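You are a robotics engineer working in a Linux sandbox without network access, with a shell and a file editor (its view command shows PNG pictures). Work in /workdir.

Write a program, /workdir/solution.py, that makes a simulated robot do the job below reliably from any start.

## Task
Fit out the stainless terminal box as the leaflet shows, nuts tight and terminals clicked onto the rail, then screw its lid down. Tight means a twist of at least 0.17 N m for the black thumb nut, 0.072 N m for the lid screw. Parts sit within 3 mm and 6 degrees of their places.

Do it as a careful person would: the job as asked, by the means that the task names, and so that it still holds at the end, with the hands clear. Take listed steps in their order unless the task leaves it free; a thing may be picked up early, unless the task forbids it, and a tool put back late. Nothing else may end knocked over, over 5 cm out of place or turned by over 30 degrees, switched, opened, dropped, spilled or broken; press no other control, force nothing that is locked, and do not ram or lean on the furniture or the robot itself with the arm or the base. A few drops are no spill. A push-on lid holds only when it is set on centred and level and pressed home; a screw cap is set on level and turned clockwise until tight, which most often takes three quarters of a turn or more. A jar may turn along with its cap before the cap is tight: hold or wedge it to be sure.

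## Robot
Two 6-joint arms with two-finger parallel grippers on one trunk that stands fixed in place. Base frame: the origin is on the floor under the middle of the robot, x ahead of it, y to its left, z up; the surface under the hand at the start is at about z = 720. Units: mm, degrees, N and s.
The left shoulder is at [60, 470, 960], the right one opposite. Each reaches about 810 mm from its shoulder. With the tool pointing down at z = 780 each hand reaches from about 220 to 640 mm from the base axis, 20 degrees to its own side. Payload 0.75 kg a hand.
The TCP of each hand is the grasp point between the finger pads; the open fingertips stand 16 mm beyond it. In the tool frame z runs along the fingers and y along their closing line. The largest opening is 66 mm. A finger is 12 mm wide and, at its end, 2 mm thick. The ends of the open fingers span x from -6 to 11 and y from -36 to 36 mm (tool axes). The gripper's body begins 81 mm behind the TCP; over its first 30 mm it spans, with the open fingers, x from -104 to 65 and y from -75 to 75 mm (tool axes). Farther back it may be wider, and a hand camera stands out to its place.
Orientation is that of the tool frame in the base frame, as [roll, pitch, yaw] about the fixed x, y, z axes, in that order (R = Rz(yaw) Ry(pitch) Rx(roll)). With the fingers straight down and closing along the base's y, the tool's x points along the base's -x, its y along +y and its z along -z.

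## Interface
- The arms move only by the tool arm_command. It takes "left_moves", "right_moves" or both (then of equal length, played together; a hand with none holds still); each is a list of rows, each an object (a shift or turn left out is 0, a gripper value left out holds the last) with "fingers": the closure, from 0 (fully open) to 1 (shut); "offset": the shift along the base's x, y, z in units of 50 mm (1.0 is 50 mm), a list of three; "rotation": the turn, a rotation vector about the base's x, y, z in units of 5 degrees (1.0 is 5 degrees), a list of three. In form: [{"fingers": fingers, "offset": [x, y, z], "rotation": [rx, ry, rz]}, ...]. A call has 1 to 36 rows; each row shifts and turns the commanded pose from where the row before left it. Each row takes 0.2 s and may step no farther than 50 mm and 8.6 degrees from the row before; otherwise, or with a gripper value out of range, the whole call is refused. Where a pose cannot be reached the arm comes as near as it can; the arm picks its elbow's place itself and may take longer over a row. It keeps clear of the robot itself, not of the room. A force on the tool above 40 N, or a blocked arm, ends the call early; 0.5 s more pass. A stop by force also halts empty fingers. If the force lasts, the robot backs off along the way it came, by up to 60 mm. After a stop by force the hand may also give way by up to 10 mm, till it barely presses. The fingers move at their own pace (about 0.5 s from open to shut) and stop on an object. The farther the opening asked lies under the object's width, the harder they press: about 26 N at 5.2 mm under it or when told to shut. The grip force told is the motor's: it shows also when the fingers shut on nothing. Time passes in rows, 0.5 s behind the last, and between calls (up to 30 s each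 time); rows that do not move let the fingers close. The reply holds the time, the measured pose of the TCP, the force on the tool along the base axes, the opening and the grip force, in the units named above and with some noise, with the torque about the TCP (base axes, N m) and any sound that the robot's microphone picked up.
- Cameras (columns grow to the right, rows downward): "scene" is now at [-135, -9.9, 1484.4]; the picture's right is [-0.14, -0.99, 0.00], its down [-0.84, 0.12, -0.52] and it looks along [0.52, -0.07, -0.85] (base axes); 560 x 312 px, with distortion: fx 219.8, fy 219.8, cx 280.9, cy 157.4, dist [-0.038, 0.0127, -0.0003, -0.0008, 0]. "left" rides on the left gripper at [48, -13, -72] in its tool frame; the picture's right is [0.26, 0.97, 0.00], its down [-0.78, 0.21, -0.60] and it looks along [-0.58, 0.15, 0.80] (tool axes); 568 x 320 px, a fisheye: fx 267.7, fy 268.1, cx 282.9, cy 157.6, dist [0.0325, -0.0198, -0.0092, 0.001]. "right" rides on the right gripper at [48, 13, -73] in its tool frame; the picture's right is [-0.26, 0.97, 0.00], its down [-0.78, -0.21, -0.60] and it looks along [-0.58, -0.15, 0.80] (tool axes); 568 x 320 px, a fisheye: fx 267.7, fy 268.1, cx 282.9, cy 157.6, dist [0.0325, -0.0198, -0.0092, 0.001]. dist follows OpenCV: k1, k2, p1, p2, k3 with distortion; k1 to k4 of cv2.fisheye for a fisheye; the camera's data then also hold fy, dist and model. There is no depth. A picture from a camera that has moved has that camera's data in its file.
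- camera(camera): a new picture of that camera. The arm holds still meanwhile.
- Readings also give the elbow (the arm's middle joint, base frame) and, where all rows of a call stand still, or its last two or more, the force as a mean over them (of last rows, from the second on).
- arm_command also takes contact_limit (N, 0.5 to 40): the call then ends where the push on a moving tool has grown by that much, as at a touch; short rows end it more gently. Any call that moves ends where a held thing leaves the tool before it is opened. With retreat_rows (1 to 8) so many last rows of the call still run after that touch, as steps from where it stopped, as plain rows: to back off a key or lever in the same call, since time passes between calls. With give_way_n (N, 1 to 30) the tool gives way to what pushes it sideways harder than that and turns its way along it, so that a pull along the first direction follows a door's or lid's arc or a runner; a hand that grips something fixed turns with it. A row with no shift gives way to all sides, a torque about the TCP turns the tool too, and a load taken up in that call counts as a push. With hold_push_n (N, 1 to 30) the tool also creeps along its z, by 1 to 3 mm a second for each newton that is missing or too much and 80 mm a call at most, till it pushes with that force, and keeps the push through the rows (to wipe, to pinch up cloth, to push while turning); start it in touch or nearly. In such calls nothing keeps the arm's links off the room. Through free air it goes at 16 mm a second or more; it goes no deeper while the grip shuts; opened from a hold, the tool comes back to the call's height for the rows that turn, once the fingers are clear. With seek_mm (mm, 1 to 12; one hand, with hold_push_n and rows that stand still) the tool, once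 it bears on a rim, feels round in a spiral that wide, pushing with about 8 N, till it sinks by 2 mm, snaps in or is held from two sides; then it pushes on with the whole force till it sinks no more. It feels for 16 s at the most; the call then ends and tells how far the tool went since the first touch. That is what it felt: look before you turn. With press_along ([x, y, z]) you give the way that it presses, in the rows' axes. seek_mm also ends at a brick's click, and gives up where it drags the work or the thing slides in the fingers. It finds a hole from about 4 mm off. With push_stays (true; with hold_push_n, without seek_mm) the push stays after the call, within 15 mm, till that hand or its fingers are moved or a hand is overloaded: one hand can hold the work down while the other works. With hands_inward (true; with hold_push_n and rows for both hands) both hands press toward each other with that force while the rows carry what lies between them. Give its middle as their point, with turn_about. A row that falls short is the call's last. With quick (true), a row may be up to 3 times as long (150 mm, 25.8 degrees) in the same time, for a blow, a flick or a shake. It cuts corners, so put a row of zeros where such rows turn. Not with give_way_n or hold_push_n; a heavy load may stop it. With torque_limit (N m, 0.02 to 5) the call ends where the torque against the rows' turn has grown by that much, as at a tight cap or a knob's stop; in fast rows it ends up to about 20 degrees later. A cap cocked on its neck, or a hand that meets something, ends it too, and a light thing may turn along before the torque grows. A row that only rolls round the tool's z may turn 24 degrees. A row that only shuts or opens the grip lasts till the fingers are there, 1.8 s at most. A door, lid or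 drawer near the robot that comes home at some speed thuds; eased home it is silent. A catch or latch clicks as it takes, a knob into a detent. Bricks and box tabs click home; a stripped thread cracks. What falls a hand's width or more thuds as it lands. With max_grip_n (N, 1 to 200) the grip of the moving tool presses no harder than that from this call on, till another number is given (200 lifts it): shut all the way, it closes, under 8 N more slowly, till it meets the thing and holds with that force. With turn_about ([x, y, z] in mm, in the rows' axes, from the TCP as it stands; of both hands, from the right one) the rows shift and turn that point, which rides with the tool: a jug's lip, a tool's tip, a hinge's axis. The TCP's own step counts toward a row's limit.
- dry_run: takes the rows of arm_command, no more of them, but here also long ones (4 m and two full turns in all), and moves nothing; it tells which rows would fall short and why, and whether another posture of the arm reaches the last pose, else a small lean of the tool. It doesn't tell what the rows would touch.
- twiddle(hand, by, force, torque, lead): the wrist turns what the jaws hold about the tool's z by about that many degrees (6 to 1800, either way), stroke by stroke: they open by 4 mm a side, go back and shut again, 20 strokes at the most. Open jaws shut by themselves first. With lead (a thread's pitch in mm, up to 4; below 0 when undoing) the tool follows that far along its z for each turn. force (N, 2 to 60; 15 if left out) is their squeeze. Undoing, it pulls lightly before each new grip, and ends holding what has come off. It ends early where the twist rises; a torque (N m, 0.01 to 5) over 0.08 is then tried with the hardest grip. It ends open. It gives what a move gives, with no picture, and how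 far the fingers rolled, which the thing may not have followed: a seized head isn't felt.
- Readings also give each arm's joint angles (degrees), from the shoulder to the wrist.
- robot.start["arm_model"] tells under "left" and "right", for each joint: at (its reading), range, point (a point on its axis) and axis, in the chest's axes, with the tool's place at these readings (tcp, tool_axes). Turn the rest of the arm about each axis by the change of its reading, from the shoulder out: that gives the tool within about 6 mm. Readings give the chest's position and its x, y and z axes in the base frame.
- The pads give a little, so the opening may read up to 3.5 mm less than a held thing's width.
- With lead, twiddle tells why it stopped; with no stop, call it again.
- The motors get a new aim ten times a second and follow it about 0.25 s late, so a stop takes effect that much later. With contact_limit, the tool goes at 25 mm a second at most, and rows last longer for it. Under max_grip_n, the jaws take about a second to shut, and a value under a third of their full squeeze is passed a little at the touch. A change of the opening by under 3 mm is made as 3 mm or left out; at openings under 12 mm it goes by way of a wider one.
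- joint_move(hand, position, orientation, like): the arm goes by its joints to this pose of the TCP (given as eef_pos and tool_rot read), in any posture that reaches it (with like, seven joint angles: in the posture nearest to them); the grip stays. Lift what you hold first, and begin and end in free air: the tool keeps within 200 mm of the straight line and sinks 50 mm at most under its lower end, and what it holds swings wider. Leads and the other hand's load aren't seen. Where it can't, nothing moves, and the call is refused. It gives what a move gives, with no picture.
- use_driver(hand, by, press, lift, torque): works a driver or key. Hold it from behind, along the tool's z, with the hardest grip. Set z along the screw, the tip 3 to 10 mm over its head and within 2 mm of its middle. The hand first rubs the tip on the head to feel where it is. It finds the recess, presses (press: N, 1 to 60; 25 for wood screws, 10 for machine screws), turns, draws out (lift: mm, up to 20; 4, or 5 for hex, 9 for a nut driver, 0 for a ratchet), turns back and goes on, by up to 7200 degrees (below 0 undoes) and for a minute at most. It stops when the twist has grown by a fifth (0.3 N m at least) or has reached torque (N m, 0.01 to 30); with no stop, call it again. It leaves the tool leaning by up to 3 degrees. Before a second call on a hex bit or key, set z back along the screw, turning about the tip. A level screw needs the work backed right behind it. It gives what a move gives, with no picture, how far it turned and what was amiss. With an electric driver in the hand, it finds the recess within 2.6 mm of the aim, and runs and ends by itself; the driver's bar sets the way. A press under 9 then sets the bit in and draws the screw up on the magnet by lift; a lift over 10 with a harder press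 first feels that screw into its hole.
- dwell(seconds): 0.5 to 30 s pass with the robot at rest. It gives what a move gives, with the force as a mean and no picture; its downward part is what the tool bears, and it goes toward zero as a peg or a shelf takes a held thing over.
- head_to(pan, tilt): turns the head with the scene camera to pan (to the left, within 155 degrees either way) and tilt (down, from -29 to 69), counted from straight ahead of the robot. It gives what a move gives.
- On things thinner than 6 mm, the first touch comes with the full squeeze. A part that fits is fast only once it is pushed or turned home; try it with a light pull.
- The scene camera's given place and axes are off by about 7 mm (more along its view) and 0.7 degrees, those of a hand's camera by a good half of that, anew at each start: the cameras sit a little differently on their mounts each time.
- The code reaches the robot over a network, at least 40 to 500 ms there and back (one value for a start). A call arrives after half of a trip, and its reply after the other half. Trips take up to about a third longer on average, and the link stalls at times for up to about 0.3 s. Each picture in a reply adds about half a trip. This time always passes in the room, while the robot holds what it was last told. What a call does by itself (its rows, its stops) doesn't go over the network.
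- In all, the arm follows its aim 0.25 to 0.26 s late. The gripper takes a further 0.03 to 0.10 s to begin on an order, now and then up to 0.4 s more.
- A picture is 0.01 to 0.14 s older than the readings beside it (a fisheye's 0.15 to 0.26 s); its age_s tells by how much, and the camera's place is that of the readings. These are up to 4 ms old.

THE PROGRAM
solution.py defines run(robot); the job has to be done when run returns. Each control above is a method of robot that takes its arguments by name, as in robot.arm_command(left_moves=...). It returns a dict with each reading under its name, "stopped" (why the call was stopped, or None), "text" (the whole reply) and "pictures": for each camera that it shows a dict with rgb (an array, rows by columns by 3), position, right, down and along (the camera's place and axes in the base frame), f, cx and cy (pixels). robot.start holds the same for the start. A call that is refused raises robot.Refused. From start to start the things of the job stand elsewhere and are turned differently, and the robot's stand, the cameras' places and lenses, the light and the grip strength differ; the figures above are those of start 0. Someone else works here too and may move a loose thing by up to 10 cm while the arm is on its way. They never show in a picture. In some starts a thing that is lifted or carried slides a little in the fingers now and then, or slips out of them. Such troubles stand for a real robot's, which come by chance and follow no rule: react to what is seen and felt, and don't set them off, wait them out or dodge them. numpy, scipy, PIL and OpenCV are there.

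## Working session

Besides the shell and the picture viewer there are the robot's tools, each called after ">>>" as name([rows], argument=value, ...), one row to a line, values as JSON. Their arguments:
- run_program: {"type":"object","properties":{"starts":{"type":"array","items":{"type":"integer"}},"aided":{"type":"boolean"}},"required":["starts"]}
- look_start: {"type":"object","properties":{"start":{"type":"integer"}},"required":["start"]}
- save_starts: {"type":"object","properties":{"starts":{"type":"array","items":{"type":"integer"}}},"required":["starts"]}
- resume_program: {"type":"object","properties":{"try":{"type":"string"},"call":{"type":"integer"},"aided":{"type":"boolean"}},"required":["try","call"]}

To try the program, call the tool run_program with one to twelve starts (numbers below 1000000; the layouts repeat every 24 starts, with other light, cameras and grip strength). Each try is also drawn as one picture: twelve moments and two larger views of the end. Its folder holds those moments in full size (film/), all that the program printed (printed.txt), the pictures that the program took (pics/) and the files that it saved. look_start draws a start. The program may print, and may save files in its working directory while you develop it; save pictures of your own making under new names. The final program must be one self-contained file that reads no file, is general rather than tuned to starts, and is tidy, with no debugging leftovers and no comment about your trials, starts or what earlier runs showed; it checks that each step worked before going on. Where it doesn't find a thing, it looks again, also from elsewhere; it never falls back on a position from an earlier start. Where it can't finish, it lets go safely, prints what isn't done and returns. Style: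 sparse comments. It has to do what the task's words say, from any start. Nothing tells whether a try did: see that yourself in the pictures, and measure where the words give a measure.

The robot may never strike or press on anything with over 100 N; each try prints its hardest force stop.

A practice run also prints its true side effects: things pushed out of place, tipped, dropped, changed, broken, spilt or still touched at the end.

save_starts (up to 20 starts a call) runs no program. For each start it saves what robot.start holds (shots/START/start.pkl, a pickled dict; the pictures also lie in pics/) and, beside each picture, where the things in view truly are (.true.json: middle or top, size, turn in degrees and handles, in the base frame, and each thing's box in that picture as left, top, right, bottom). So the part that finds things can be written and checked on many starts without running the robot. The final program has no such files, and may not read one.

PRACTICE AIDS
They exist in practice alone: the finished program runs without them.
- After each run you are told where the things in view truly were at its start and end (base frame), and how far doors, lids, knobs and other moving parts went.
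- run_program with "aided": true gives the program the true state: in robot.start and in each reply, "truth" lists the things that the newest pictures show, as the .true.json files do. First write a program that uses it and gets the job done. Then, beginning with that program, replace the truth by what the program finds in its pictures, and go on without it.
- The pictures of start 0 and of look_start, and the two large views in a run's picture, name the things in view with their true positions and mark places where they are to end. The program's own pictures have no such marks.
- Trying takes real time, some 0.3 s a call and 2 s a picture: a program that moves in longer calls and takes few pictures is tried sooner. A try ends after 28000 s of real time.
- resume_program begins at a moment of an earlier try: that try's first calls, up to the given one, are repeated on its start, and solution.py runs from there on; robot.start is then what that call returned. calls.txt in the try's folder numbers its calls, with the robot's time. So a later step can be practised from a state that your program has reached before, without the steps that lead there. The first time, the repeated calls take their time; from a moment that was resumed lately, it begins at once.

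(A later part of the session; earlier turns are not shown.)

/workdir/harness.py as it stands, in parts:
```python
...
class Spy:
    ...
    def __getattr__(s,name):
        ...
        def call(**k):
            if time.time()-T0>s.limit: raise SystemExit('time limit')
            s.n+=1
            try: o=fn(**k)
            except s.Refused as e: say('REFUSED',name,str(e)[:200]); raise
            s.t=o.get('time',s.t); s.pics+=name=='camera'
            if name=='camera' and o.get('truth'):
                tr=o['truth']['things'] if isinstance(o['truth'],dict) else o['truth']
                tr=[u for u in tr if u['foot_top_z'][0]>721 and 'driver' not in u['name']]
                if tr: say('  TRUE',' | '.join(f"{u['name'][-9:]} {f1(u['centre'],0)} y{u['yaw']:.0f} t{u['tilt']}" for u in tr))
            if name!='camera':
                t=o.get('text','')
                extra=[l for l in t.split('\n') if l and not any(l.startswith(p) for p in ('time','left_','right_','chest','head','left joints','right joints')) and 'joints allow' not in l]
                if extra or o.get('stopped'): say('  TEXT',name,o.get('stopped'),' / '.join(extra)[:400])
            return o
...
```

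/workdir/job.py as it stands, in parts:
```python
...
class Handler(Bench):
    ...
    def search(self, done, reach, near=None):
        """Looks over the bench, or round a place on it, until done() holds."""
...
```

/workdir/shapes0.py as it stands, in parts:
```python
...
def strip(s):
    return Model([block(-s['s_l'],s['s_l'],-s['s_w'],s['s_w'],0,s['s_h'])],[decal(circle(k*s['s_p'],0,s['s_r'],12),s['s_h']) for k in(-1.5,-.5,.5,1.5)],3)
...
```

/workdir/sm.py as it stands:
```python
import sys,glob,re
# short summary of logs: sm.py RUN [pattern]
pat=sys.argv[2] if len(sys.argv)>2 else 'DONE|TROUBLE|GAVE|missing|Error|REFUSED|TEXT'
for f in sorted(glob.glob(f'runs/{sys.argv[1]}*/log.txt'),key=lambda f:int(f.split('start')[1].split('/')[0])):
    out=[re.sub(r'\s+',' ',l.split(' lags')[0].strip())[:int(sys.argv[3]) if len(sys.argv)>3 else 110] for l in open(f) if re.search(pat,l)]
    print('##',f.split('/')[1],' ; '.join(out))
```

>>> run_program(starts=[2,3,6,4,9,16,5,8,11,18,17], aided=true)

```text
start 2: the program ran to its end; ended at 976 s after 380 calls; force stops 0; side effects: rail nut is still touched; picture: runs/017_start2/film.png
truly, at the start (base frame, mm): mounting plate middle [290.0, 179.0, 730.0], turned -92.0 degrees; terminal rail middle [304.0, -32.0, 737.0], turned -92.0 degrees; cable entry middle [599.0, -470.0, 737.0], turned 5.0 degrees; cable entry middle [287.0, -244.0, 737.0], turned 171.0 degrees; stainless lid middle [571.0, 264.0, 738.0], turned 160.0 degrees; black thumb nut middle [275.0, -296.0, 734.0], turned -85.0 degrees; black thumb nut middle [240.0, -568.0, 734.0], turned 50.0 degrees; green terminal middle [373.0, -559.0, 726.0], turned 146.0 degrees; grey terminal middle [573.0, -295.0, 726.0], turned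 -40.0 degrees; grey terminal middle [357.0, -293.0, 726.0], turned 4.0 degrees; grey terminal middle [624.0, -370.0, 726.0], turned -41.0 degrees; blue terminal middle [284.0, -378.0, 726.0], turned -106.0 degrees; blue terminal middle [366.0, -375.0, 726.0], turned 81.0 degrees; fuse terminal middle [561.0, -533.0, 726.0], turned 124.0 degrees; green terminal middle [283.0, -507.0, 726.0], turned 169.0 degrees; end stop middle [220.0, -235.0, 726.0], turned -42.0 degrees
truly, at the end (base frame, mm): mounting plate middle [415.0, -99.0, 739.0], turned -91.0 degrees; terminal rail middle [416.0, -100.0, 749.0], turned -90.0 degrees; cable entry middle [599.0, -470.0, 737.0], turned 5.0 degrees; cable entry middle [287.0, -244.0, 737.0], turned 171.0 degrees; stainless lid middle [571.0, 264.0, 738.0], turned 160.0 degrees; black thumb nut middle [415.0, -23.0, 748.0], turned 68.0 degrees; black thumb nut middle [240.0, -568.0, 734.0], turned 50.0 degrees; green terminal middle [373.0, -559.0, 726.0], turned 146.0 degrees; grey terminal middle [573.0, -295.0, 726.0], turned -40.0 degrees; grey terminal middle [357.0, -293.0, 726.0], turned 4.0 degrees; grey terminal middle [624.0, -370.0, 726.0], turned -41.0 degrees; blue terminal middle [284.0, -378.0, 726.0], turned -106.0 degrees; blue terminal middle [366.0, -375.0, 726.0], turned 81.0 degrees; fuse terminal middle [561.0, -533.0, 726.0], turned 124.0 degrees; green terminal middle [283.0, -507.0, 726.0], turned 169.0 degrees; end stop middle [220.0, -235.0, 726.0], turned -42.0 degrees
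the mounting plate is not where it was
the thumb nut does not get tight
ENDED: SystemExit('time limit')
calls 380 pics 33 robot 976s real 1151s cpu 68s

start 3: the program ran to its end; ended at 831 s after 326 calls; force stops 0; side effects: none; picture: runs/017_start3/film.png
truly, at the start (base frame, mm): mounting plate middle [331.0, 423.0, 730.0], turned -75.0 degrees; terminal rail middle [276.0, 200.0, 737.0], turned -112.0 degrees; cable entry middle [283.0, 23.0, 737.0], turned 86.0 degrees; cable entry middle [247.0, -92.0, 737.0], turned -9.0 degrees; stainless lid middle [529.0, 371.0, 738.0], turned -84.0 degrees; black thumb nut middle [358.0, -75.0, 734.0], turned -103.0 degrees; black thumb nut middle [354.0, -193.0, 734.0], turned -152.0 degrees; green terminal middle [625.0, -268.0, 726.0], turned -31.0 degrees; grey terminal middle [472.0, -266.0, 726.0], turned 119.0 degrees; grey terminal middle [392.0, -258.0, 726.0], turned -72.0 degrees; grey terminal middle [621.0, -137.0, 726.0], turned 115.0 degrees; blue terminal middle [345.0, 3.0, 726.0], turned 163.0 degrees; blue terminal middle [466.0, -149.0, 726.0], turned -80.0 degrees; fuse terminal middle [578.0, -388.0, 726.0], turned 68.0 degrees; green terminal middle [529.0, -297.0, 736.0], turned -163.0 degrees; end stop middle [265.0, -227.0, 726.0], turned -108.0 degrees
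truly, at the end (base frame, mm): mounting plate middle [465.0, 50.0, 739.0], turned -90.0 degrees; terminal rail middle [465.0, 49.0, 749.0], turned -90.0 degrees; cable entry middle [283.0, 23.0, 737.0], turned 86.0 degrees; cable entry middle [247.0, -92.0, 737.0], turned -9.0 degrees; stainless lid middle [529.0, 371.0, 738.0], turned -84.0 degrees; black thumb nut middle [465.0, 127.0, 748.0], turned 155.0 degrees; black thumb nut middle [465.0, -27.0, 748.0], turned 165.0 degrees; grey terminal middle [472.0, -266.0, 726.0], turned 119.0 degrees; grey terminal middle [392.0, -258.0, 726.0], turned -72.0 degrees; grey terminal middle [621.0, -137.0, 726.0], turned 115.0 degrees; blue terminal middle [345.0, 3.0, 726.0], turned 163.0 degrees; blue terminal middle [466.0, -149.0, 726.0], turned -80.0 degrees; green terminal middle [529.0, -297.0, 736.0], turned -163.0 degrees; end stop middle [265.0, -227.0, 726.0], turned -108.0 degrees; lid screw middle [306.0, -109.0, 723.0], turned 111.0 degrees; lid screw middle [481.0, -106.0, 723.0], turned -86.0 degrees
calls 326 pics 34 robot 831s real 1039s cpu 66s

start 6: the program ran to its end; ended at 842 s after 362 calls; force stops 0; side effects: rail nut is still touched; picture: runs/017_start6/film.png
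truly, at the start (base frame, mm): mounting plate middle [298.0, 338.0, 730.0], turned -76.0 degrees; terminal rail middle [244.0, 96.0, 737.0], turned -85.0 degrees; cable entry middle [528.0, -357.0, 737.0], turned 81.0 degrees; cable entry middle [338.0, -76.0, 737.0], turned 106.0 degrees; stainless lid middle [499.0, 373.0, 738.0], turned 102.0 degrees; black thumb nut middle [232.0, -248.0, 734.0], turned 99.0 degrees; black thumb nut middle [336.0, 57.0, 734.0], turned -121.0 degrees; green terminal middle [330.0, -19.0, 726.0], turned 88.0 degrees; grey terminal middle [381.0, -251.0, 726.0], turned 74.0 degrees; grey terminal middle [609.0, -134.0, 726.0], turned 161.0 degrees; grey terminal middle [238.0, -53.0, 726.0], turned -151.0 degrees; blue terminal middle [471.0, -137.0, 726.0], turned 131.0 degrees; blue terminal middle [380.0, -346.0, 726.0], turned 132.0 degrees; fuse terminal middle [437.0, -439.0, 726.0], turned -163.0 degrees; green terminal middle [268.0, -415.0, 726.0], turned 103.0 degrees; end stop middle [371.0, -162.0, 726.0], turned -118.0 degrees
truly, at the end (base frame, mm): mounting plate middle [464.0, 50.0, 739.0], turned -90.0 degrees; terminal rail middle [466.0, 49.0, 749.0], turned -90.0 degrees; cable entry middle [338.0, -76.0, 737.0], turned 106.0 degrees; stainless lid middle [484.0, 447.0, 738.0], turned 100.0 degrees; black thumb nut middle [465.0, -27.0, 748.0], turned -41.0 degrees; black thumb nut middle [465.0, 127.0, 749.0], turned -9.0 degrees; green terminal middle [330.0, -19.0, 726.0], turned 88.0 degrees; grey terminal middle [381.0, -251.0, 726.0], turned 74.0 degrees; grey terminal middle [609.0, -134.0, 726.0], turned 161.0 degrees; grey terminal middle [238.0, -53.0, 726.0], turned -151.0 degrees; blue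 terminal middle [471.0, -137.0, 726.0], turned 131.0 degrees; blue terminal middle [380.0, -346.0, 726.0], turned 132.0 degrees; fuse terminal middle [437.0, -439.0, 726.0], turned -163.0 degrees; green terminal middle [268.0, -415.0, 726.0], turned 103.0 degrees; end stop middle [371.0, -162.0, 726.0], turned -118.0 degrees; lid screw middle [600.0, -209.0, 723.0], turned -134.0 degrees
ENDED: SystemExit('time limit')
calls 362 pics 32 robot 842s real 1151s cpu 65s

start 4: the program ran to its end; ended at 652 s after 260 calls; force stops 2, the hardest at 40 N; side effects: term lid is still touched; picture: runs/017_start4/film.png
truly, at the start (base frame, mm): mounting plate middle [286.0, 254.0, 730.0], turned -101.0 degrees; terminal rail middle [284.0, 43.0, 737.0], turned 116.0 degrees; cable entry middle [395.0, -266.0, 737.0], turned -155.0 degrees; cable entry middle [503.0, -260.0, 737.0], turned 33.0 degrees; stainless lid middle [552.0, 427.0, 738.0], turned 168.0 degrees; black thumb nut middle [241.0, -102.0, 734.0], turned 12.0 degrees; black thumb nut middle [412.0, 232.0, 734.0], turned 113.0 degrees; green terminal middle [504.0, -435.0, 726.0], turned 141.0 degrees; grey terminal middle [254.0, -351.0, 726.0], turned 22.0 degrees; grey terminal middle [242.0, -192.0, 726.0], turned 146.0 degrees; grey terminal middle [630.0, -246.0, 726.0], turned 39.0 degrees; blue terminal middle [414.0, -183.0, 726.0], turned 47.0 degrees; blue terminal middle [691.0, -348.0, 726.0], turned -98.0 degrees; fuse terminal middle [319.0, -157.0, 726.0], turned 74.0 degrees; green terminal middle [411.0, -469.0, 726.0], turned -11.0 degrees; end stop middle [311.0, -95.0, 726.0], turned -114.0 degrees
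truly, at the end (base frame, mm): mounting plate middle [286.0, 254.0, 730.0], turned -101.0 degrees; terminal rail middle [284.0, 43.0, 737.0], turned 116.0 degrees; cable entry middle [395.0, -266.0, 737.0], turned -155.0 degrees; cable entry middle [503.0, -260.0, 737.0], turned 33.0 degrees; stainless lid middle [464.0, 49.0, 804.0], turned -90.0 degrees; black thumb nut middle [241.0, -102.0, 734.0], turned 12.0 degrees; black thumb nut middle [412.0, 232.0, 734.0], turned 113.0 degrees; green terminal middle [504.0, -435.0, 726.0], turned 141.0 degrees; grey terminal middle [254.0, -351.0, 726.0], turned 22.0 degrees; grey terminal middle [242.0, -192.0, 726.0], turned 146.0 degrees; grey terminal middle [630.0, -246.0, 726.0], turned 39.0 degrees; blue terminal middle [414.0, -183.0, 726.0], turned 47.0 degrees; blue terminal middle [691.0, -348.0, 726.0], turned -98.0 degrees; fuse terminal middle [319.0, -157.0, 726.0], turned 74.0 degrees; green terminal middle [411.0, -469.0, 726.0], turned -11.0 degrees; end stop middle [311.0, -95.0, 726.0], turned -114.0 degrees
stopped in row 1 (left hand): the force on the tool passed its limit at 40 N (the readings are from after the stop); the commanded pose is now the measured one
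the lid screw does not get tight
stopped in row 1 (left hand): the force on the tool passed its limit at 40 N (the readings are from after the stop); the commanded pose is now the measured one
GAVE UP tightening lid screw 1
calls 260 pics 43 robot 652s real 1007s cpu 69s

start 9: the program ran to its end; ended at 739 s after 247 calls; force stops 0; side effects: lid screw is still touched; picture: runs/017_start9/film.png
truly, at the start (base frame, mm): mounting plate middle [331.0, 216.0, 730.0], turned 80.0 degrees; terminal rail middle [279.0, 3.0, 737.0], turned -89.0 degrees; cable entry middle [469.0, -242.0, 737.0], turned -37.0 degrees; cable entry middle [342.0, -57.0, 737.0], turned -148.0 degrees; stainless lid middle [585.0, 340.0, 738.0], turned -15.0 degrees; black thumb nut middle [238.0, -223.0, 734.0], turned 19.0 degrees; black thumb nut middle [275.0, -157.0, 734.0], turned -99.0 degrees; green terminal middle [465.0, -314.0, 726.0], turned -44.0 degrees; grey terminal middle [373.0, -431.0, 726.0], turned -79.0 degrees; grey terminal middle [381.0, -620.0, 726.0], turned -22.0 degrees; grey terminal middle [518.0, -538.0, 726.0], turned 128.0 degrees; blue terminal middle [398.0, -541.0, 726.0], turned -94.0 degrees; blue terminal middle [626.0, -347.0, 726.0], turned 138.0 degrees; fuse terminal middle [353.0, -355.0, 726.0], turned 129.0 degrees; green terminal middle [265.0, -294.0, 726.0], turned 161.0 degrees; end stop middle [342.0, -244.0, 726.0], turned 51.0 degrees
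truly, at the end (base frame, mm): mounting plate middle [331.0, 216.0, 730.0], turned 80.0 degrees; terminal rail middle [279.0, 3.0, 737.0], turned -89.0 degrees; cable entry middle [469.0, -242.0, 737.0], turned -37.0 degrees; cable entry middle [342.0, -57.0, 737.0], turned -148.0 degrees; stainless lid middle [465.0, -49.0, 804.0], turned -90.0 degrees; black thumb nut middle [238.0, -223.0, 734.0], turned 19.0 degrees; black thumb nut middle [275.0, -157.0, 734.0], turned -99.0 degrees; green terminal middle [465.0, -314.0, 726.0], turned -44.0 degrees; grey terminal middle [373.0, -431.0, 726.0], turned -79.0 degrees; grey terminal middle [381.0, -620.0, 726.0], turned -22.0 degrees; grey terminal middle [518.0, -538.0, 726.0], turned 128.0 degrees; blue terminal middle [398.0, -541.0, 726.0], turned -94.0 degrees; blue terminal middle [626.0, -347.0, 726.0], turned 138.0 degrees; fuse terminal middle [353.0, -355.0, 726.0], turned 129.0 degrees; green terminal middle [265.0, -294.0, 726.0], turned 161.0 degrees; end stop middle [342.0, -244.0, 726.0], turned 51.0 degrees
the lid screw does not get tight
stopped in row 14 (left hand): the held thing left the tool; the commanded pose is now the measured one
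stopped in row 17 (left hand): the held thing left the tool; the commanded pose is now the measured one
GAVE UP tightening lid screw 1
calls 247 pics 30 robot 739s real 1084s cpu 62s

start 16: the program ran to its end; ended at 742 s after 210 calls; force stops 0; side effects: none; picture: runs/017_start16/film.png
truly, at the start (base frame, mm): mounting plate middle [323.0, 436.0, 730.0], turned -64.0 degrees; terminal rail middle [192.0, 139.0, 737.0], turned -89.0 degrees; cable entry middle [563.0, 133.0, 737.0], turned -37.0 degrees; cable entry middle [298.0, -100.0, 737.0], turned -102.0 degrees; stainless lid middle [569.0, 421.0, 738.0], turned 3.0 degrees; black thumb nut middle [413.0, 273.0, 734.0], turned -109.0 degrees; black thumb nut middle [470.0, -390.0, 734.0], turned 114.0 degrees; green terminal middle [210.0, -218.0, 726.0], turned -57.0 degrees; grey terminal middle [366.0, -175.0, 726.0], turned 124.0 degrees; grey terminal middle [403.0, -85.0, 726.0], turned 14.0 degrees; grey terminal middle [334.0, -341.0, 726.0], turned 177.0 degrees; blue terminal middle [261.0, 137.0, 726.0], turned 86.0 degrees; blue terminal middle [672.0, -231.0, 726.0], turned 105.0 degrees; fuse terminal middle [340.0, -440.0, 726.0], turned -56.0 degrees; green terminal middle [453.0, -188.0, 726.0], turned 169.0 degrees; end stop middle [283.0, -164.0, 726.0], turned 96.0 degrees
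truly, at the end (base frame, mm): mounting plate middle [323.0, 436.0, 730.0], turned -64.0 degrees; cable entry middle [563.0, 133.0, 737.0], turned -37.0 degrees; cable entry middle [298.0, -100.0, 737.0], turned -102.0 degrees; stainless lid middle [417.0, 101.0, 804.0], turned -90.0 degrees; black thumb nut middle [413.0, 273.0, 734.0], turned -109.0 degrees; black thumb nut middle [470.0, -390.0, 734.0], turned 114.0 degrees; grey terminal middle [366.0, -175.0, 726.0], turned 124.0 degrees; grey terminal middle [403.0, -85.0, 726.0], turned 14.0 degrees; grey terminal middle [334.0, -341.0, 726.0], turned 177.0 degrees; blue terminal middle [261.0, 137.0, 726.0], turned 86.0 degrees; blue terminal middle [672.0, -231.0, 726.0], turned 105.0 degrees; fuse terminal middle [340.0, -440.0, 726.0], turned -56.0 degrees; green terminal middle [453.0, -188.0, 726.0], turned 169.0 degrees; end stop middle [283.0, -164.0, 726.0], turned 96.0 degrees; lid screw middle [511.0, -345.0, 723.0], turned -35.0 degrees; lid screw middle [479.0, 209.0, 790.0], turned -1.0 degrees
the lid screw does not get tight
stopped in row 11 (left hand): the held thing left the tool; the commanded pose is now the measured one
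stopped in row 22 (left hand): the held thing left the tool; the commanded pose is now the measured one
GAVE UP tightening lid screw 1
calls 210 pics 29 robot 742s real 1012s cpu 66s

start 5: the program ran to its end; ended at 764 s after 290 calls; force stops 0; side effects: term lid is still touched; picture: runs/017_start5/film.png
truly, at the start (base frame, mm): mounting plate middle [368.0, 368.0, 730.0], turned -100.0 degrees; terminal rail middle [340.0, 148.0, 737.0], turned -61.0 degrees; cable entry middle [293.0, -16.0, 737.0], turned 122.0 degrees; cable entry middle [406.0, -151.0, 737.0], turned -178.0 degrees; stainless lid middle [582.0, 433.0, 738.0], turned 76.0 degrees; black thumb nut middle [449.0, 217.0, 734.0], turned -16.0 degrees; black thumb nut middle [404.0, -92.0, 734.0], turned -95.0 degrees; green terminal middle [392.0, -34.0, 726.0], turned -16.0 degrees; grey terminal middle [433.0, -206.0, 726.0], turned -86.0 degrees; grey terminal middle [660.0, -214.0, 726.0], turned 127.0 degrees; grey terminal middle [442.0, -466.0, 726.0], turned 102.0 degrees; blue terminal middle [555.0, -435.0, 726.0], turned -127.0 degrees; blue terminal middle [329.0, -130.0, 726.0], turned -133.0 degrees; fuse terminal middle [313.0, -258.0, 726.0], turned 62.0 degrees; green terminal middle [419.0, -284.0, 726.0], turned 83.0 degrees; end stop middle [518.0, -261.0, 726.0], turned -24.0 degrees
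truly, at the end (base frame, mm): mounting plate middle [368.0, 368.0, 730.0], turned -100.0 degrees; terminal rail middle [340.0, 148.0, 737.0], turned -61.0 degrees; cable entry middle [439.0, 96.0, 777.0], turned -90.0 degrees; cable entry middle [439.0, 6.0, 777.0], turned -90.0 degrees; stainless lid middle [514.0, 51.0, 804.0], turned -90.0 degrees; black thumb nut middle [449.0, 217.0, 734.0], turned -16.0 degrees; black thumb nut middle [404.0, -92.0, 734.0], turned -95.0 degrees; green terminal middle [392.0, -34.0, 726.0], turned -16.0 degrees; grey terminal middle [433.0, -206.0, 726.0], turned -86.0 degrees; grey terminal middle [660.0, -214.0, 726.0], turned 127.0 degrees; grey terminal middle [442.0, -466.0, 726.0], turned 102.0 degrees; blue terminal middle [555.0, -435.0, 726.0], turned -127.0 degrees; blue terminal middle [329.0, -130.0, 726.0], turned -133.0 degrees; fuse terminal middle [313.0, -258.0, 726.0], turned 62.0 degrees; green terminal middle [419.0, -284.0, 726.0], turned 83.0 degrees; end stop middle [518.0, -261.0, 726.0], turned -24.0 degrees
the lid screw does not get tight
ENDED: SystemExit('time limit')
calls 290 pics 33 robot 764s real 1158s cpu 69s

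start 8: the program ran to its end; ended at 983 s after 498 calls; force stops 0; side effects: term blue is still touched; term fuse is still touched; picture: runs/017_start8/film.png
truly, at the start (base frame, mm): mounting plate middle [321.0, 251.0, 730.0], turned 117.0 degrees; terminal rail middle [293.0, 32.0, 737.0], turned 52.0 degrees; cable entry middle [253.0, -437.0, 737.0], turned -98.0 degrees; stainless lid middle [532.0, 227.0, 738.0], turned -103.0 degrees; black thumb nut middle [291.0, -135.0, 734.0], turned -82.0 degrees; black thumb nut middle [282.0, -198.0, 734.0], turned -88.0 degrees; green terminal middle [371.0, -353.0, 726.0], turned 152.0 degrees; grey terminal middle [336.0, -573.0, 726.0], turned 148.0 degrees; grey terminal middle [473.0, -332.0, 726.0], turned -25.0 degrees; grey terminal middle [321.0, -459.0, 726.0], turned -50.0 degrees; blue terminal middle [479.0, -243.0, 726.0], turned -17.0 degrees; blue terminal middle [255.0, -549.0, 726.0], turned 132.0 degrees; fuse terminal middle [275.0, -306.0, 726.0], turned 51.0 degrees; green terminal middle [475.0, -507.0, 726.0], turned 149.0 degrees; end stop middle [362.0, -208.0, 726.0], turned -102.0 degrees; lid screw middle [284.0, -379.0, 723.0], turned -165.0 degrees
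truly, at the end (base frame, mm): mounting plate middle [465.0, -49.0, 739.0], turned -90.0 degrees; terminal rail middle [466.0, -50.0, 749.0], turned -90.0 degrees; cable entry middle [583.0, -91.0, 737.0], turned -104.0 degrees; cable entry middle [253.0, -437.0, 737.0], turned -98.0 degrees; stainless lid middle [532.0, 227.0, 738.0], turned -103.0 degrees; black thumb nut middle [291.0, -135.0, 734.0], turned -82.0 degrees; black thumb nut middle [282.0, -198.0, 734.0], turned -88.0 degrees; green terminal middle [465.0, 2.0, 759.0], turned 90.0 degrees; grey terminal middle [465.0, -24.0, 759.0], turned -90.0 degrees; grey terminal middle [465.0, -36.0, 759.0], turned -90.0 degrees; grey terminal middle [465.0, -11.0, 759.0], turned -90.0 degrees; blue terminal middle [465.0, -49.0, 759.0], turned -90.0 degrees; blue terminal middle [465.0, -62.0, 759.0], turned -90.0 degrees; fuse terminal middle [465.0, -75.0, 759.0], turned -90.0 degrees; green terminal middle [475.0, -507.0, 726.0], turned 149.0 degrees; end stop middle [362.0, -208.0, 726.0], turned -102.0 degrees
the blue terminal is not where it was
ENDED: SystemExit('time limit')
calls 498 pics 89 robot 983s real 1152s cpu 130s

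start 11: the program ran to its end; ended at 952 s after 438 calls; force stops 0; side effects: term grey is still touched; term grey is still touched; picture: runs/017_start11/film.png
truly, at the start (base frame, mm): mounting plate middle [307.0, 349.0, 730.0], turned -107.0 degrees; terminal rail middle [276.0, 124.0, 737.0], turned -77.0 degrees; cable entry middle [480.0, -324.0, 737.0], turned -92.0 degrees; cable entry middle [334.0, -154.0, 737.0], turned -112.0 degrees; stainless lid middle [582.0, 413.0, 738.0], turned 80.0 degrees; black thumb nut middle [345.0, -431.0, 734.0], turned -57.0 degrees; black thumb nut middle [411.0, 154.0, 734.0], turned -80.0 degrees; green terminal middle [661.0, -269.0, 726.0], turned -19.0 degrees; grey terminal middle [265.0, -38.0, 726.0], turned 124.0 degrees; grey terminal middle [392.0, -167.0, 726.0], turned 44.0 degrees; grey terminal middle [293.0, -265.0, 726.0], turned -143.0 degrees; blue terminal middle [339.0, -41.0, 726.0], turned -172.0 degrees; blue terminal middle [513.0, -167.0, 726.0], turned 152.0 degrees; fuse terminal middle [261.0, -153.0, 726.0], turned -67.0 degrees; green terminal middle [310.0, -366.0, 726.0], turned -21.0 degrees; end stop middle [384.0, -246.0, 726.0], turned 82.0 degrees
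truly, at the end (base frame, mm): mounting plate middle [464.0, 0.0, 739.0], turned -90.0 degrees; terminal rail middle [465.0, -3.0, 768.0], turned -90.0 degrees; cable entry middle [480.0, -324.0, 737.0], turned -92.0 degrees; cable entry middle [334.0, -154.0, 737.0], turned -112.0 degrees; stainless lid middle [582.0, 413.0, 738.0], turned 80.0 degrees; black thumb nut middle [345.0, -431.0, 734.0], turned -57.0 degrees; black thumb nut middle [411.0, 154.0, 734.0], turned -80.0 degrees; green terminal middle [661.0, -269.0, 726.0], turned -19.0 degrees; grey terminal middle [464.0, 35.0, 782.0], turned -90.0 degrees; grey terminal middle [464.0, 23.0, 781.0], turned -90.0 degrees; grey terminal middle [465.0, 10.0, 779.0], turned -90.0 degrees; blue terminal middle [339.0, -41.0, 726.0], turned -172.0 degrees; blue terminal middle [513.0, -167.0, 726.0], turned 152.0 degrees; fuse terminal middle [261.0, -153.0, 726.0], turned -67.0 degrees; green terminal middle [464.0, 48.0, 783.0], turned 90.0 degrees; end stop middle [384.0, -246.0, 726.0], turned 82.0 degrees
the rail is not where it was
the grey terminal does not click onto the rail
the grey terminal does not click onto the rail
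ENDED: SystemExit('time limit')
calls 438 pics 73 robot 951s real 1150s cpu 114s

start 18: the program ran to its end; ended at 975 s after 523 calls; force stops 0; side effects: term fuse is still touched; picture: runs/017_start18/film.png
truly, at the start (base frame, mm): mounting plate middle [311.0, 327.0, 730.0], turned 110.0 degrees; terminal rail middle [312.0, 93.0, 737.0], turned -86.0 degrees; cable entry middle [602.0, -293.0, 737.0], turned -129.0 degrees; cable entry middle [240.0, -397.0, 737.0], turned -51.0 degrees; stainless lid middle [552.0, 378.0, 738.0], turned -7.0 degrees; black thumb nut middle [459.0, -165.0, 734.0], turned 110.0 degrees; black thumb nut middle [258.0, -529.0, 734.0], turned 1.0 degrees; green terminal middle [334.0, -323.0, 726.0], turned 51.0 degrees; grey terminal middle [619.0, -218.0, 726.0], turned -5.0 degrees; grey terminal middle [409.0, -419.0, 726.0], turned -159.0 degrees; grey terminal middle [356.0, -222.0, 726.0], turned -141.0 degrees; blue terminal middle [341.0, -101.0, 726.0], turned -158.0 degrees; blue terminal middle [327.0, -488.0, 726.0], turned 34.0 degrees; fuse terminal middle [339.0, -399.0, 726.0], turned -145.0 degrees; green terminal middle [687.0, -349.0, 726.0], turned 82.0 degrees; end stop middle [273.0, -234.0, 726.0], turned 59.0 degrees
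truly, at the end (base frame, mm): mounting plate middle [464.0, 1.0, 739.0], turned -90.0 degrees; terminal rail middle [465.0, 0.0, 749.0], turned -90.0 degrees; cable entry middle [602.0, -293.0, 737.0], turned -129.0 degrees; cable entry middle [240.0, -397.0, 737.0], turned -51.0 degrees; stainless lid middle [552.0, 378.0, 738.0], turned -7.0 degrees; black thumb nut middle [459.0, -165.0, 734.0], turned 110.0 degrees; black thumb nut middle [258.0, -529.0, 734.0], turned 1.0 degrees; green terminal middle [465.0, 52.0, 759.0], turned 90.0 degrees; grey terminal middle [465.0, 26.0, 759.0], turned 90.0 degrees; grey terminal middle [465.0, 13.0, 759.0], turned 89.0 degrees; grey terminal middle [465.0, 39.0, 759.0], turned 89.0 degrees; blue terminal middle [465.0, 0.0, 759.0], turned -90.0 degrees; blue terminal middle [465.0, -12.0, 759.0], turned 90.0 degrees; fuse terminal middle [464.0, -31.0, 768.0], turned 90.0 degrees; end stop middle [273.0, -234.0, 726.0], turned 59.0 degrees; lid screw middle [249.0, -110.0, 723.0], turned -22.0 degrees
no free way for the arm
no free way for the arm
ENDED: SystemExit('time limit')
calls 523 pics 89 robot 975s real 1151s cpu 133s

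start 17: the program ran to its end; ended at 903 s after 271 calls; force stops 0; side effects: lid screw is still touched; picture: runs/017_start17/film.png
truly, at the start (base frame, mm): mounting plate middle [268.0, 255.0, 730.0], turned -91.0 degrees; terminal rail middle [199.0, -31.0, 737.0], turned -84.0 degrees; cable entry middle [559.0, -200.0, 737.0], turned 70.0 degrees; cable entry middle [273.0, -55.0, 737.0], turned -16.0 degrees; stainless lid middle [488.0, 415.0, 738.0], turned -76.0 degrees; black thumb nut middle [558.0, -35.0, 734.0], turned 53.0 degrees; black thumb nut middle [212.0, 116.0, 734.0], turned 95.0 degrees; green terminal middle [376.0, -297.0, 726.0], turned 48.0 degrees; grey terminal middle [379.0, -439.0, 726.0], turned 81.0 degrees; grey terminal middle [269.0, -314.0, 726.0], turned -90.0 degrees; grey terminal middle [431.0, -171.0, 726.0], turned -26.0 degrees; blue terminal middle [267.0, -244.0, 726.0], turned 177.0 degrees; blue terminal middle [664.0, -270.0, 726.0], turned -69.0 degrees; fuse terminal middle [596.0, -362.0, 726.0], turned -81.0 degrees; green terminal middle [334.0, -181.0, 726.0], turned 2.0 degrees; end stop middle [424.0, -504.0, 726.0], turned 84.0 degrees
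truly, at the end (base frame, mm): mounting plate middle [268.0, 255.0, 730.0], turned -91.0 degrees; terminal rail middle [199.0, -31.0, 737.0], turned -84.0 degrees; cable entry middle [339.0, -45.0, 777.0], turned -90.0 degrees; cable entry middle [339.0, 45.0, 777.0], turned -90.0 degrees; stainless lid middle [415.0, 0.0, 804.0], turned -90.0 degrees; black thumb nut middle [558.0, -35.0, 734.0], turned 53.0 degrees; black thumb nut middle [212.0, 116.0, 734.0], turned 95.0 degrees; green terminal middle [376.0, -297.0, 726.0], turned 48.0 degrees; grey terminal middle [379.0, -439.0, 726.0], turned 81.0 degrees; grey terminal middle [269.0, -314.0, 726.0], turned -90.0 degrees; grey terminal middle [431.0, -171.0, 726.0], turned -26.0 degrees; blue terminal middle [267.0, -244.0, 726.0], turned 177.0 degrees; blue terminal middle [664.0, -270.0, 726.0], turned -69.0 degrees; fuse terminal middle [596.0, -362.0, 726.0], turned -81.0 degrees; green terminal middle [334.0, -181.0, 726.0], turned 2.0 degrees; end stop middle [424.0, -504.0, 726.0], turned 84.0 degrees
the lid screw does not get tight
stopped in row 24 (left hand): the held thing left the tool; the commanded pose is now the measured one
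ENDED: SystemExit('time limit')
calls 271 pics 29 robot 903s real 1156s cpu 74s
```

```bash
cd /workdir; python sm.py 017
```

```text
## 017_start2 39 125 missing ['lid screw'] ['mounting plate[290.0, 179.0, 730.0] off 8', 'rail[304.0, -32.0, 737.0] off 7',  ; 42 138 TROUBLE in pick : the mounting plate is not where it was ; 70 191 DONE fit_plate ; 108 263 DONE fit_rail ; 124 295 DONE start_nut (-78, 0) ; 293 754 TROUBLE in tighten_nut : the thumb nut does not get tight
## 017_start3 47 158 missing ['green terminal', 'lid screw', 'lid screw'] ['mounting plate[331.0, 423.0, 730.0] off 12', 'ra ; 70 197 DONE fit_plate ; 94 232 DONE fit_rail ; 111 265 DONE start_nut (-78, 0) ; 223 555 DONE tighten_nut (-78, 0) ; 247 596 DONE start_nut (78, 0) ; 326 831 DONE tighten_nut (78, 0) ; 326 831 ALL DONE
## 017_start4 33 110 missing ['lid screw'] ['rail[284.0, 43.0, 737.0] off 7', 'cable entry[503.0, -260.0, 737.0] off 5', 'gr ; 61 163 DONE fit_lid ; 146 341 DONE start_screw (-108, 63) ; 169 412 TEXT arm_command stopped in row 1 (left hand): the force on the tool passed its limit at 40 N (the rea ; 169 412 TROUBLE in tighten_screw : stopped in row 1 (left hand): the force on the tool passed its limit at 40  ; 170 413 TEXT arm_command None stops so far: 1, the hardest at 40 N ; 171 415 TEXT arm_command None stops so far: 1, the hardest at 40 N ; 172 416 TEXT joint_move None stops so far: 1, the hardest at 40 N ; 173 419 TEXT arm_command None stops so far: 1, the hardest at 40 N ; 175 421 TEXT arm_command None stops so far: 1, the hardest at 40 N ; 176 422 TEXT arm_command None stops so far: 1, the hardest at 40 N ; 177 423 TEXT arm_command None stops so far: 1, the hardest at 40 N ; 178 430 TEXT arm_command None stops so far: 1, the hardest at 40 N ; 179 436 TEXT arm_command None stops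 so far: 1, the hardest at 40 N ; 181 438 TEXT arm_command None stops so far: 1, the hardest at 40 N ; 182 444 TEXT arm_command None stops so far: 1, the hardest at 40 N ; 183 451 TEXT arm_command None stops so far: 1, the hardest at 40 N ; 185 453 TEXT arm_command None stops so far: 1, the hardest at 40 N ; 186 454 TEXT arm_command None stops so far: 1, the hardest at 40 N ; 187 455 TEXT arm_command None stops so far: 1, the hardest at 40 N ; 188 461 TEXT arm_command None stops so far: 1, the hardest at 40 N ; 189 467 TEXT arm_command None stops so far: 1, the hardest at 40 N ; 191 469 TEXT arm_command None stops so far: 1, the hardest at 40 N ; 192 470 TEXT arm_command None stops so far: 1, the hardest at 40 N ; 193 472 TEXT arm_command None stops so far: 1, the hardest at 40 N ; 194 478 TEXT arm_command None stops so far: 1, the hardest at 40 N ; 195 484 TEXT arm_command None stops so far: 1, the hardest at 40 N ; 197 486 TEXT arm_command None stops so far: 1, the hardest at 40 N ; 198 487 TEXT arm_command None stops so far: 1, the hardest at 40 N ; 199 489 TEXT arm_command None stops so far: 1, the hardest at 40 N ; 200 495 TEXT arm_command None stops so far: 1, the hardest at 40 N ; 201 502 TEXT arm_command None stops so far: 1, the hardest at 40 N ; 203 504 TEXT arm_command None stops so far: 1, the hardest at 40 N ; 204 505 TEXT arm_command None stops so far: 1, the hardest at 40 N ; 205 506 TEXT arm_command None stops so far: 1, the hardest at 40 N ; 206 512 TEXT arm_command None stops so far: 1, the hardest at 40 N ; 207 518 TEXT arm_command None stops so far: 1, the hardest at 40 N ; 209 520 TEXT arm_command None stops so far: 1, the hardest at 40 N ; 210 522 TEXT arm_command None stops so far: 1, the hardest at 40 N ; 211 523 TEXT arm_command None stops so far: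 1, the hardest at 40 N ; 212 529 TEXT arm_command None stops so far: 1, the hardest at 40 N ; 213 535 TEXT arm_command None stops so far: 1, the hardest at 40 N ; 215 537 TEXT arm_command None stops so far: 1, the hardest at 40 N ; 216 538 TEXT arm_command None stops so far: 1, the hardest at 40 N ; 217 539 TEXT arm_command None stops so far: 1, the hardest at 40 N ; 218 545 TEXT arm_command None stops so far: 1, the hardest at 40 N ; 219 552 TEXT arm_command None stops so far: 1, the hardest at 40 N ; 221 554 TEXT arm_command None stops so far: 1, the hardest at 40 N ; 222 555 TEXT arm_command None stops so far: 1, the hardest at 40 N ; 223 556 TEXT arm_command None stops so far: 1, the hardest at 40 N ; 224 562 TEXT arm_command None stops so far: 1, the hardest at 40 N ; 225 569 TEXT arm_command None stops so far: 1, the hardest at 40 N ; 227 572 TEXT arm_command None stops so far: 1, the hardest at 40 N ; 227 572 TROUBLE in tighten_screw : the lid screw does not get tight ; 228 574 TEXT arm_command None stops so far: 1, the hardest at 40 N ; 229 575 TEXT joint_move None stops so far: 1, the hardest at 40 N ; 230 578 TEXT arm_command None stops so far: 1, the hardest at 40 N ; 232 580 TEXT arm_command None stops so far: 1, the hardest at 40 N ; 233 582 TEXT arm_command None stops so far: 1, the hardest at 40 N ; 234 582 TEXT arm_command None stops so far: 1, the hardest at 40 N ; 235 584 TEXT arm_command None stops so far: 1, the hardest at 40 N ; 236 590 TEXT arm_command None stops so far: 1, the hardest at 40 N ; 237 596 TEXT arm_command None stops so far: 1, the hardest at 40 N ; 239 598 TEXT arm_command None stops so far: 1, the hardest at 40 N ; 240 599 TEXT arm_command None stops so far: 1, the hardest at 40 N ; 241 600 TEXT arm_command None stops so far: 1, the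 hardest at 40 N ; 242 607 TEXT arm_command None stops so far: 1, the hardest at 40 N ; 243 613 TEXT arm_command None stops so far: 1, the hardest at 40 N ; 245 615 TEXT arm_command None stops so far: 1, the hardest at 40 N ; 246 616 TEXT arm_command None stops so far: 1, the hardest at 40 N ; 247 618 TEXT arm_command None stops so far: 1, the hardest at 40 N ; 248 624 TEXT arm_command None stops so far: 1, the hardest at 40 N ; 249 630 TEXT arm_command None stops so far: 1, the hardest at 40 N ; 251 632 TEXT arm_command None stops so far: 1, the hardest at 40 N ; 252 633 TEXT arm_command None stops so far: 1, the hardest at 40 N ; 253 634 TEXT arm_command None stops so far: 1, the hardest at 40 N ; 254 640 TEXT arm_command None stops so far: 1, the hardest at 40 N ; 255 647 TEXT arm_command None stops so far: 1, the hardest at 40 N ; 257 649 TEXT arm_command None stops so far: 1, the hardest at 40 N ; 258 650 TEXT arm_command None stops so far: 1, the hardest at 40 N ; 259 651 TEXT arm_command None stops so far: 1, the hardest at 40 N ; 260 652 TEXT arm_command stopped in row 1 (left hand): the force on the tool passed its limit at 40 N (the rea ; 260 652 TROUBLE in tighten_screw : stopped in row 1 (left hand): the force on the tool passed its limit at 40  ; 260 652 GAVE UP tightening lid screw 1 stopped in row 1 (left hand): the force on the tool passed its limit at
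## 017_start5 31 104 missing ['lid screw'] [] ; 63 155 DONE fit_entry -45 ; 96 217 DONE fit_entry 45 ; 128 271 DONE fit_lid ; 175 378 DONE start_screw (-108, 63) ; 258 676 TROUBLE in tighten_screw : the lid screw does not get tight
## 017_start6 35 121 missing ['lid screw'] [] ; 57 158 DONE fit_plate ; 101 240 DONE fit_rail ; 122 277 DONE start_nut (-78, 0) ; 262 566 DONE tighten_nut (-78, 0) ; 286 612 DONE start_nut (78, 0)
## 017_start8 43 133 missing ['lid screw', 'lid screw'] ['rail[293.0, 32.0, 737.0] off 5', 'lid[532.0, 227.0, 738.0] off 6', ; 81 200 DONE fit_plate ; 107 247 DONE fit_rail ; 148 327 TEXT arm_command None heard: snap ; 152 331 DONE fit_terminal 0 ; 196 409 TEXT arm_command None heard: snap ; 200 413 DONE fit_terminal 1 ; 256 527 TEXT arm_command None heard: snap ; 260 531 DONE fit_terminal 2 ; 314 632 TEXT arm_command None heard: snap ; 318 636 DONE fit_terminal 3 ; 370 741 TEXT arm_command None heard: snap ; 374 745 DONE fit_terminal 4 ; 412 838 TROUBLE in pick : the blue terminal is not where it was ; 440 883 TEXT arm_command None heard: snap ; 444 887 DONE fit_terminal 5 ; 497 982 TEXT arm_command None heard: snap
## 017_start9 46 158 missing ['lid screw', 'lid screw', 'lid screw', 'lid screw'] ['mounting plate[331.0, 216.0, 730.0] off  ; 74 199 DONE fit_lid ; 115 281 DONE start_screw (-108, 63) ; 199 583 TROUBLE in tighten_screw : the lid screw does not get tight ; 238 722 TEXT arm_command stopped in row 14 (left hand): the held thing left the tool; the commanded pose is no ; 238 722 TROUBLE in tighten_screw : stopped in row 14 (left hand): the held thing left the tool; the commanded  ; 247 739 TEXT arm_command stopped in row 17 (left hand): the held thing left the tool; the commanded pose is no ; 247 739 TROUBLE in tighten_screw : stopped in row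 17 (left hand): the held thing left the tool; the commanded  ; 247 739 GAVE UP tightening lid screw 1 stopped in row 17 (left hand): the held thing left the tool; the comman
## 017_start11 43 157 missing [] [] ; 70 213 DONE fit_plate ; 73 227 TROUBLE in pick : the rail is not where it was ; 103 284 DONE fit_rail ; 160 406 TEXT arm_command None heard: snap ; 164 411 DONE fit_terminal 0 ; 219 541 TEXT arm_command None heard: snap ; 223 546 DONE fit_terminal 1 ; 289 688 TEXT arm_command None heard: snap ; 293 693 DONE fit_terminal 2 ; 346 811 TEXT arm_command None heard: snap ; 352 821 TROUBLE in fit_terminal : the grey terminal does not click onto the rail ; 408 903 TROUBLE in fit_terminal : the grey terminal does not click onto the rail
## 017_start16 44 155 missing ['rail', 'lid screw', 'lid screw'] ['MISS rail[192.0, 139.0, 737.0]'] ; 67 194 DONE fit_lid ; 92 248 DONE start_screw (-108, 63) ; 151 540 TROUBLE in tighten_screw : the lid screw does not get tight ; 193 697 TEXT arm_command stopped in row 11 (left hand): the held thing left the tool; the commanded pose is no ; 193 697 TROUBLE in tighten_screw : stopped in row 11 (left hand): the held thing left the tool; the commanded  ; 210 742 TEXT arm_command stopped in row 22 (left hand): the held thing left the tool; the commanded pose is no ; 210 742 TROUBLE in tighten_screw : stopped in row 22 (left hand): the held thing left the tool; the commanded  ; 210 742 GAVE UP tightening lid screw 1 stopped in row 22 (left hand): the held thing left the tool; the comman
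## 017_start17 29 100 missing ['lid screw', 'lid screw'] ['rail[199.0, -31.0, 737.0] off 7'] ; 63 154 DONE fit_entry -45 ; 100 216 DONE fit_entry 45 ; 129 265 DONE fit_lid ; 160 331 DONE start_screw (-108, 63) ; 210 623 TROUBLE in tighten_screw : the lid screw does not get tight ; 214 634 TEXT arm_command stopped in row 24 (left hand): the held thing left the tool; the commanded pose is no ; 214 634 TROUBLE in tighten_screw : stopped in row 24 (left hand): the held thing left the tool; the commanded 
## 017_start18 44 149 missing ['thumb nut', 'lid screw', 'lid screw'] ['mounting plate[311.0, 327.0, 730.0] off 8', 'rail[312 ; 72 189 DONE fit_plate ; 100 225 DONE fit_rail ; 143 303 TEXT arm_command None heard: snap ; 147 307 DONE fit_terminal 0 ; 207 413 TEXT arm_command None heard: snap ; 211 417 DONE fit_terminal 1 ; 273 533 TEXT arm_command None heard: snap ; 277 538 DONE fit_terminal 2 ; 285 560 TROUBLE in go : no free way for the arm ; 288 564 TROUBLE in go : no free way for the arm ; 357 681 TEXT arm_command None heard: snap ; 361 685 DONE fit_terminal 3 ; 413 779 TEXT arm_command None heard: snap ; 417 784 DONE fit_terminal 4 ; 477 884 TEXT arm_command None heard: snap ; 481 888 DONE fit_terminal 5
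```

```bash
cd /workdir && sed -i "s/and 'joints allow' not in l/and 'joints allow' not in l and 'stops so far' not in l/" harness.py && sed -i "s/if re.search(pat,l)\]/if re.search(pat,l) and 'so far' not in l]/" sm.py && cat > tw.py <<'E'
import sys,re
for r in sys.argv[1:]:
    out=''
    for l in open(f'runs/{r}/log.txt'):
        if 'STROKE' in l: out+='\n  '+l.strip()+': '
        m=re.search(r'twist ([\d.]+) lag6 (\S+) w ([\d.]+) g (\S+) tip \[\S+ \S+ (\S+)\]',l)
        if m: out+=f'{float(m[1])*100:.0f}'+('' if 6.4<float(m[3])<9 or float(m[3])>20 else f'(w{m[3]})')+(f'@{float(m[5])-720:.0f}' if 'z' in sys.argv[0] or len(sys.argv)<4 else '')+' '; g=m[4]
    print(r,'grip',g,out)
E
python tw.py 017_start2 017_start3 017_start6; python tw.py 017_start4 017_start5;python tw.py 017_start9 017_start16; python tw.py 017_start17
```

```text
017_start2 grip 33.0 
  124 295  STROKE left cost 3.9 span 48 lean -10: 7 11 5 6 5 5 7 5 6 9 11 5 4 4 10 7 7 6 9 7 6 4 2 9 8 6 9 7 6 5 6 10 5 7 11 5 7 9 6 11 8 7 8 10 8 1 16 48 0 9 12 14 21 15 12 19 15 20 17 21 18 16 17 21 20 20 16 20 19 16 18 15 17(w20.0) 19 14 14 20 15 14 
  295 757  STROKE left cost 3.9 span 48 lean -10: 21 14 16 18 13 13 12 14(w19.9) 10 9 9 9(w19.9) 11 24 13 12 9 12 7 9 9 6 7 11 10 9 13 8 6 7 4 9 9 8 7 5 4 4 
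017_start3 grip 32.9 
  113 268  STROKE left cost 3.8 span 48 lean 5: 10 6 1 6 4 3 4 9 4 8 9 4 4 5 8 8 6 5 3 2 9 8 7 14 5 4 4 7 8 1 11 1 6 4 5 5 11 8 9 6 9 5 9 9 9 4 6 31 47 44 
  247 596  STROKE right cost 2.6 span 72 lean -5: 3 2 8 6 6 6 6 7 5 7 5 6 7 9 10 9 8 3 8 9 3 6 9 3 5 6 5 7 7 10 67 60 
017_start6 grip 21.6 
  122 277  STROKE left cost 3.1 span 60 lean -5: 8 9 8 5 9 8 7 3 13 10 6 12 13 6 10 5 10 16 12 12 20 36 8 8 10 14 21 28 62 21 31 11 37 53 
  286 612  STROKE right cost 2.7 span 72 lean -5: 6 10 7 9 6 7 7 9 11 9 8 3 6 5 5 7 8 9 8 11 6 6 6 6 8 8 7 8 7 10 3 16 18 
017_start4 grip 26.0 
  146 341  STROKE left cost 0.8 span 180 lean 0: 6@78 9(w0.0)@78 8(w0.0)@78 11(w0.0)@78 
  172 416  STROKE left cost 0.8 span 180 lean 0: 5(w0.0)@77 4(w0.0)@78 7(w0.0)@77 5(w0.0)@78 4(w0.0)@77 10(w0.0)@77 9(w0.0)@77 13(w0.0)@77 8(w0.0)@77 
  229 575  STROKE left cost 0.8 span 180 lean 0: 8(w0.0)@77 6(w0.0)@77 11(w0.0)@77 8(w0.0)@77 
017_start5 grip 29.8 
  175 378  STROKE left cost 1.2 span 144 lean -15: 3@79 2@79 4@79 6@79 3@79 7@79 5@79 3@79 5@79 6@79 16@79 18@79 12@79 10(w0.0)@79 14@79 15@79 14@79 12@79 11@79 6@79 7@79 13@79 6@79 12@79 7@79 7@79 
  258 676  STROKE left cost 1.3 span 144 lean -15: 6@79 11(w0.0)@79 7@79 10@79 7@79 7@79 9@79 
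017_start9 grip 29.5 
  115 281  STROKE left cost 1.6 span 120 lean -20: 7@79 2@80 5@80 6@79 4@79 2@79 5@79 3@79 8@79 2@79 4@79 10@79 13@79 11@79 7@79 5@79 6@79 12@79 13@79 4@79 13@79 6@79 8@79 9@79 14@79 7@79 11@79 2@80 1@79 11@79 12@80 
  201 585  STROKE left cost 1.6 span 120 lean -20: 8@79 8@80 9@80 10@80 9@80 8@79 8@80 8@80 9@79 4@80 6@80 11@79 5@79 10@80 
  241 726  STROKE left cost 1.6 span 120 lean -20: 
017_start16 grip 33.2 
  92 248  STROKE left cost 0.8 span 180 lean 0: 6@77 8@78 6@78 9@78 8@78 7@78 7@78 13@78 7@78 13@78 10@78 5@78 11@78 8@78 14@78 16@78 10@78 9@78 13@78 11@78 7@78 14@78 
  151 540  STROKE left cost 0.8 span 180 lean 0: 13@77 15@78 16@78 21@78 16@78 16@78 19@78 13@78 17@78 15@78 9(w0.0)@78 
  196 700  STROKE left cost 0.8 span 180 lean 0: 4(w0.0)@81 19@78 
017_start17 grip 33.4 
  160 331  STROKE left cost 0.8 span 180 lean 0: 18@77 10@77 5@77 5@77 15@77 11@77 6@77 5@77 14@77 14@77 18@77 16@77 13@77 12@77 14@77 14@78 16@77 10@77 11@77 10@77 10@77 14@77 
  210 623  STROKE left cost 0.8 span 180 lean 0: 
  217 638  STROKE left cost 0.8 span 180 lean 0: 12@77 11@77 11@77 6@78 10@77 14@77 9@77 9@77 7@78 10@78 10@77 12@78 5@78 12@77 9@77 10@77 7@78 6@78 4@78 13@77 
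```

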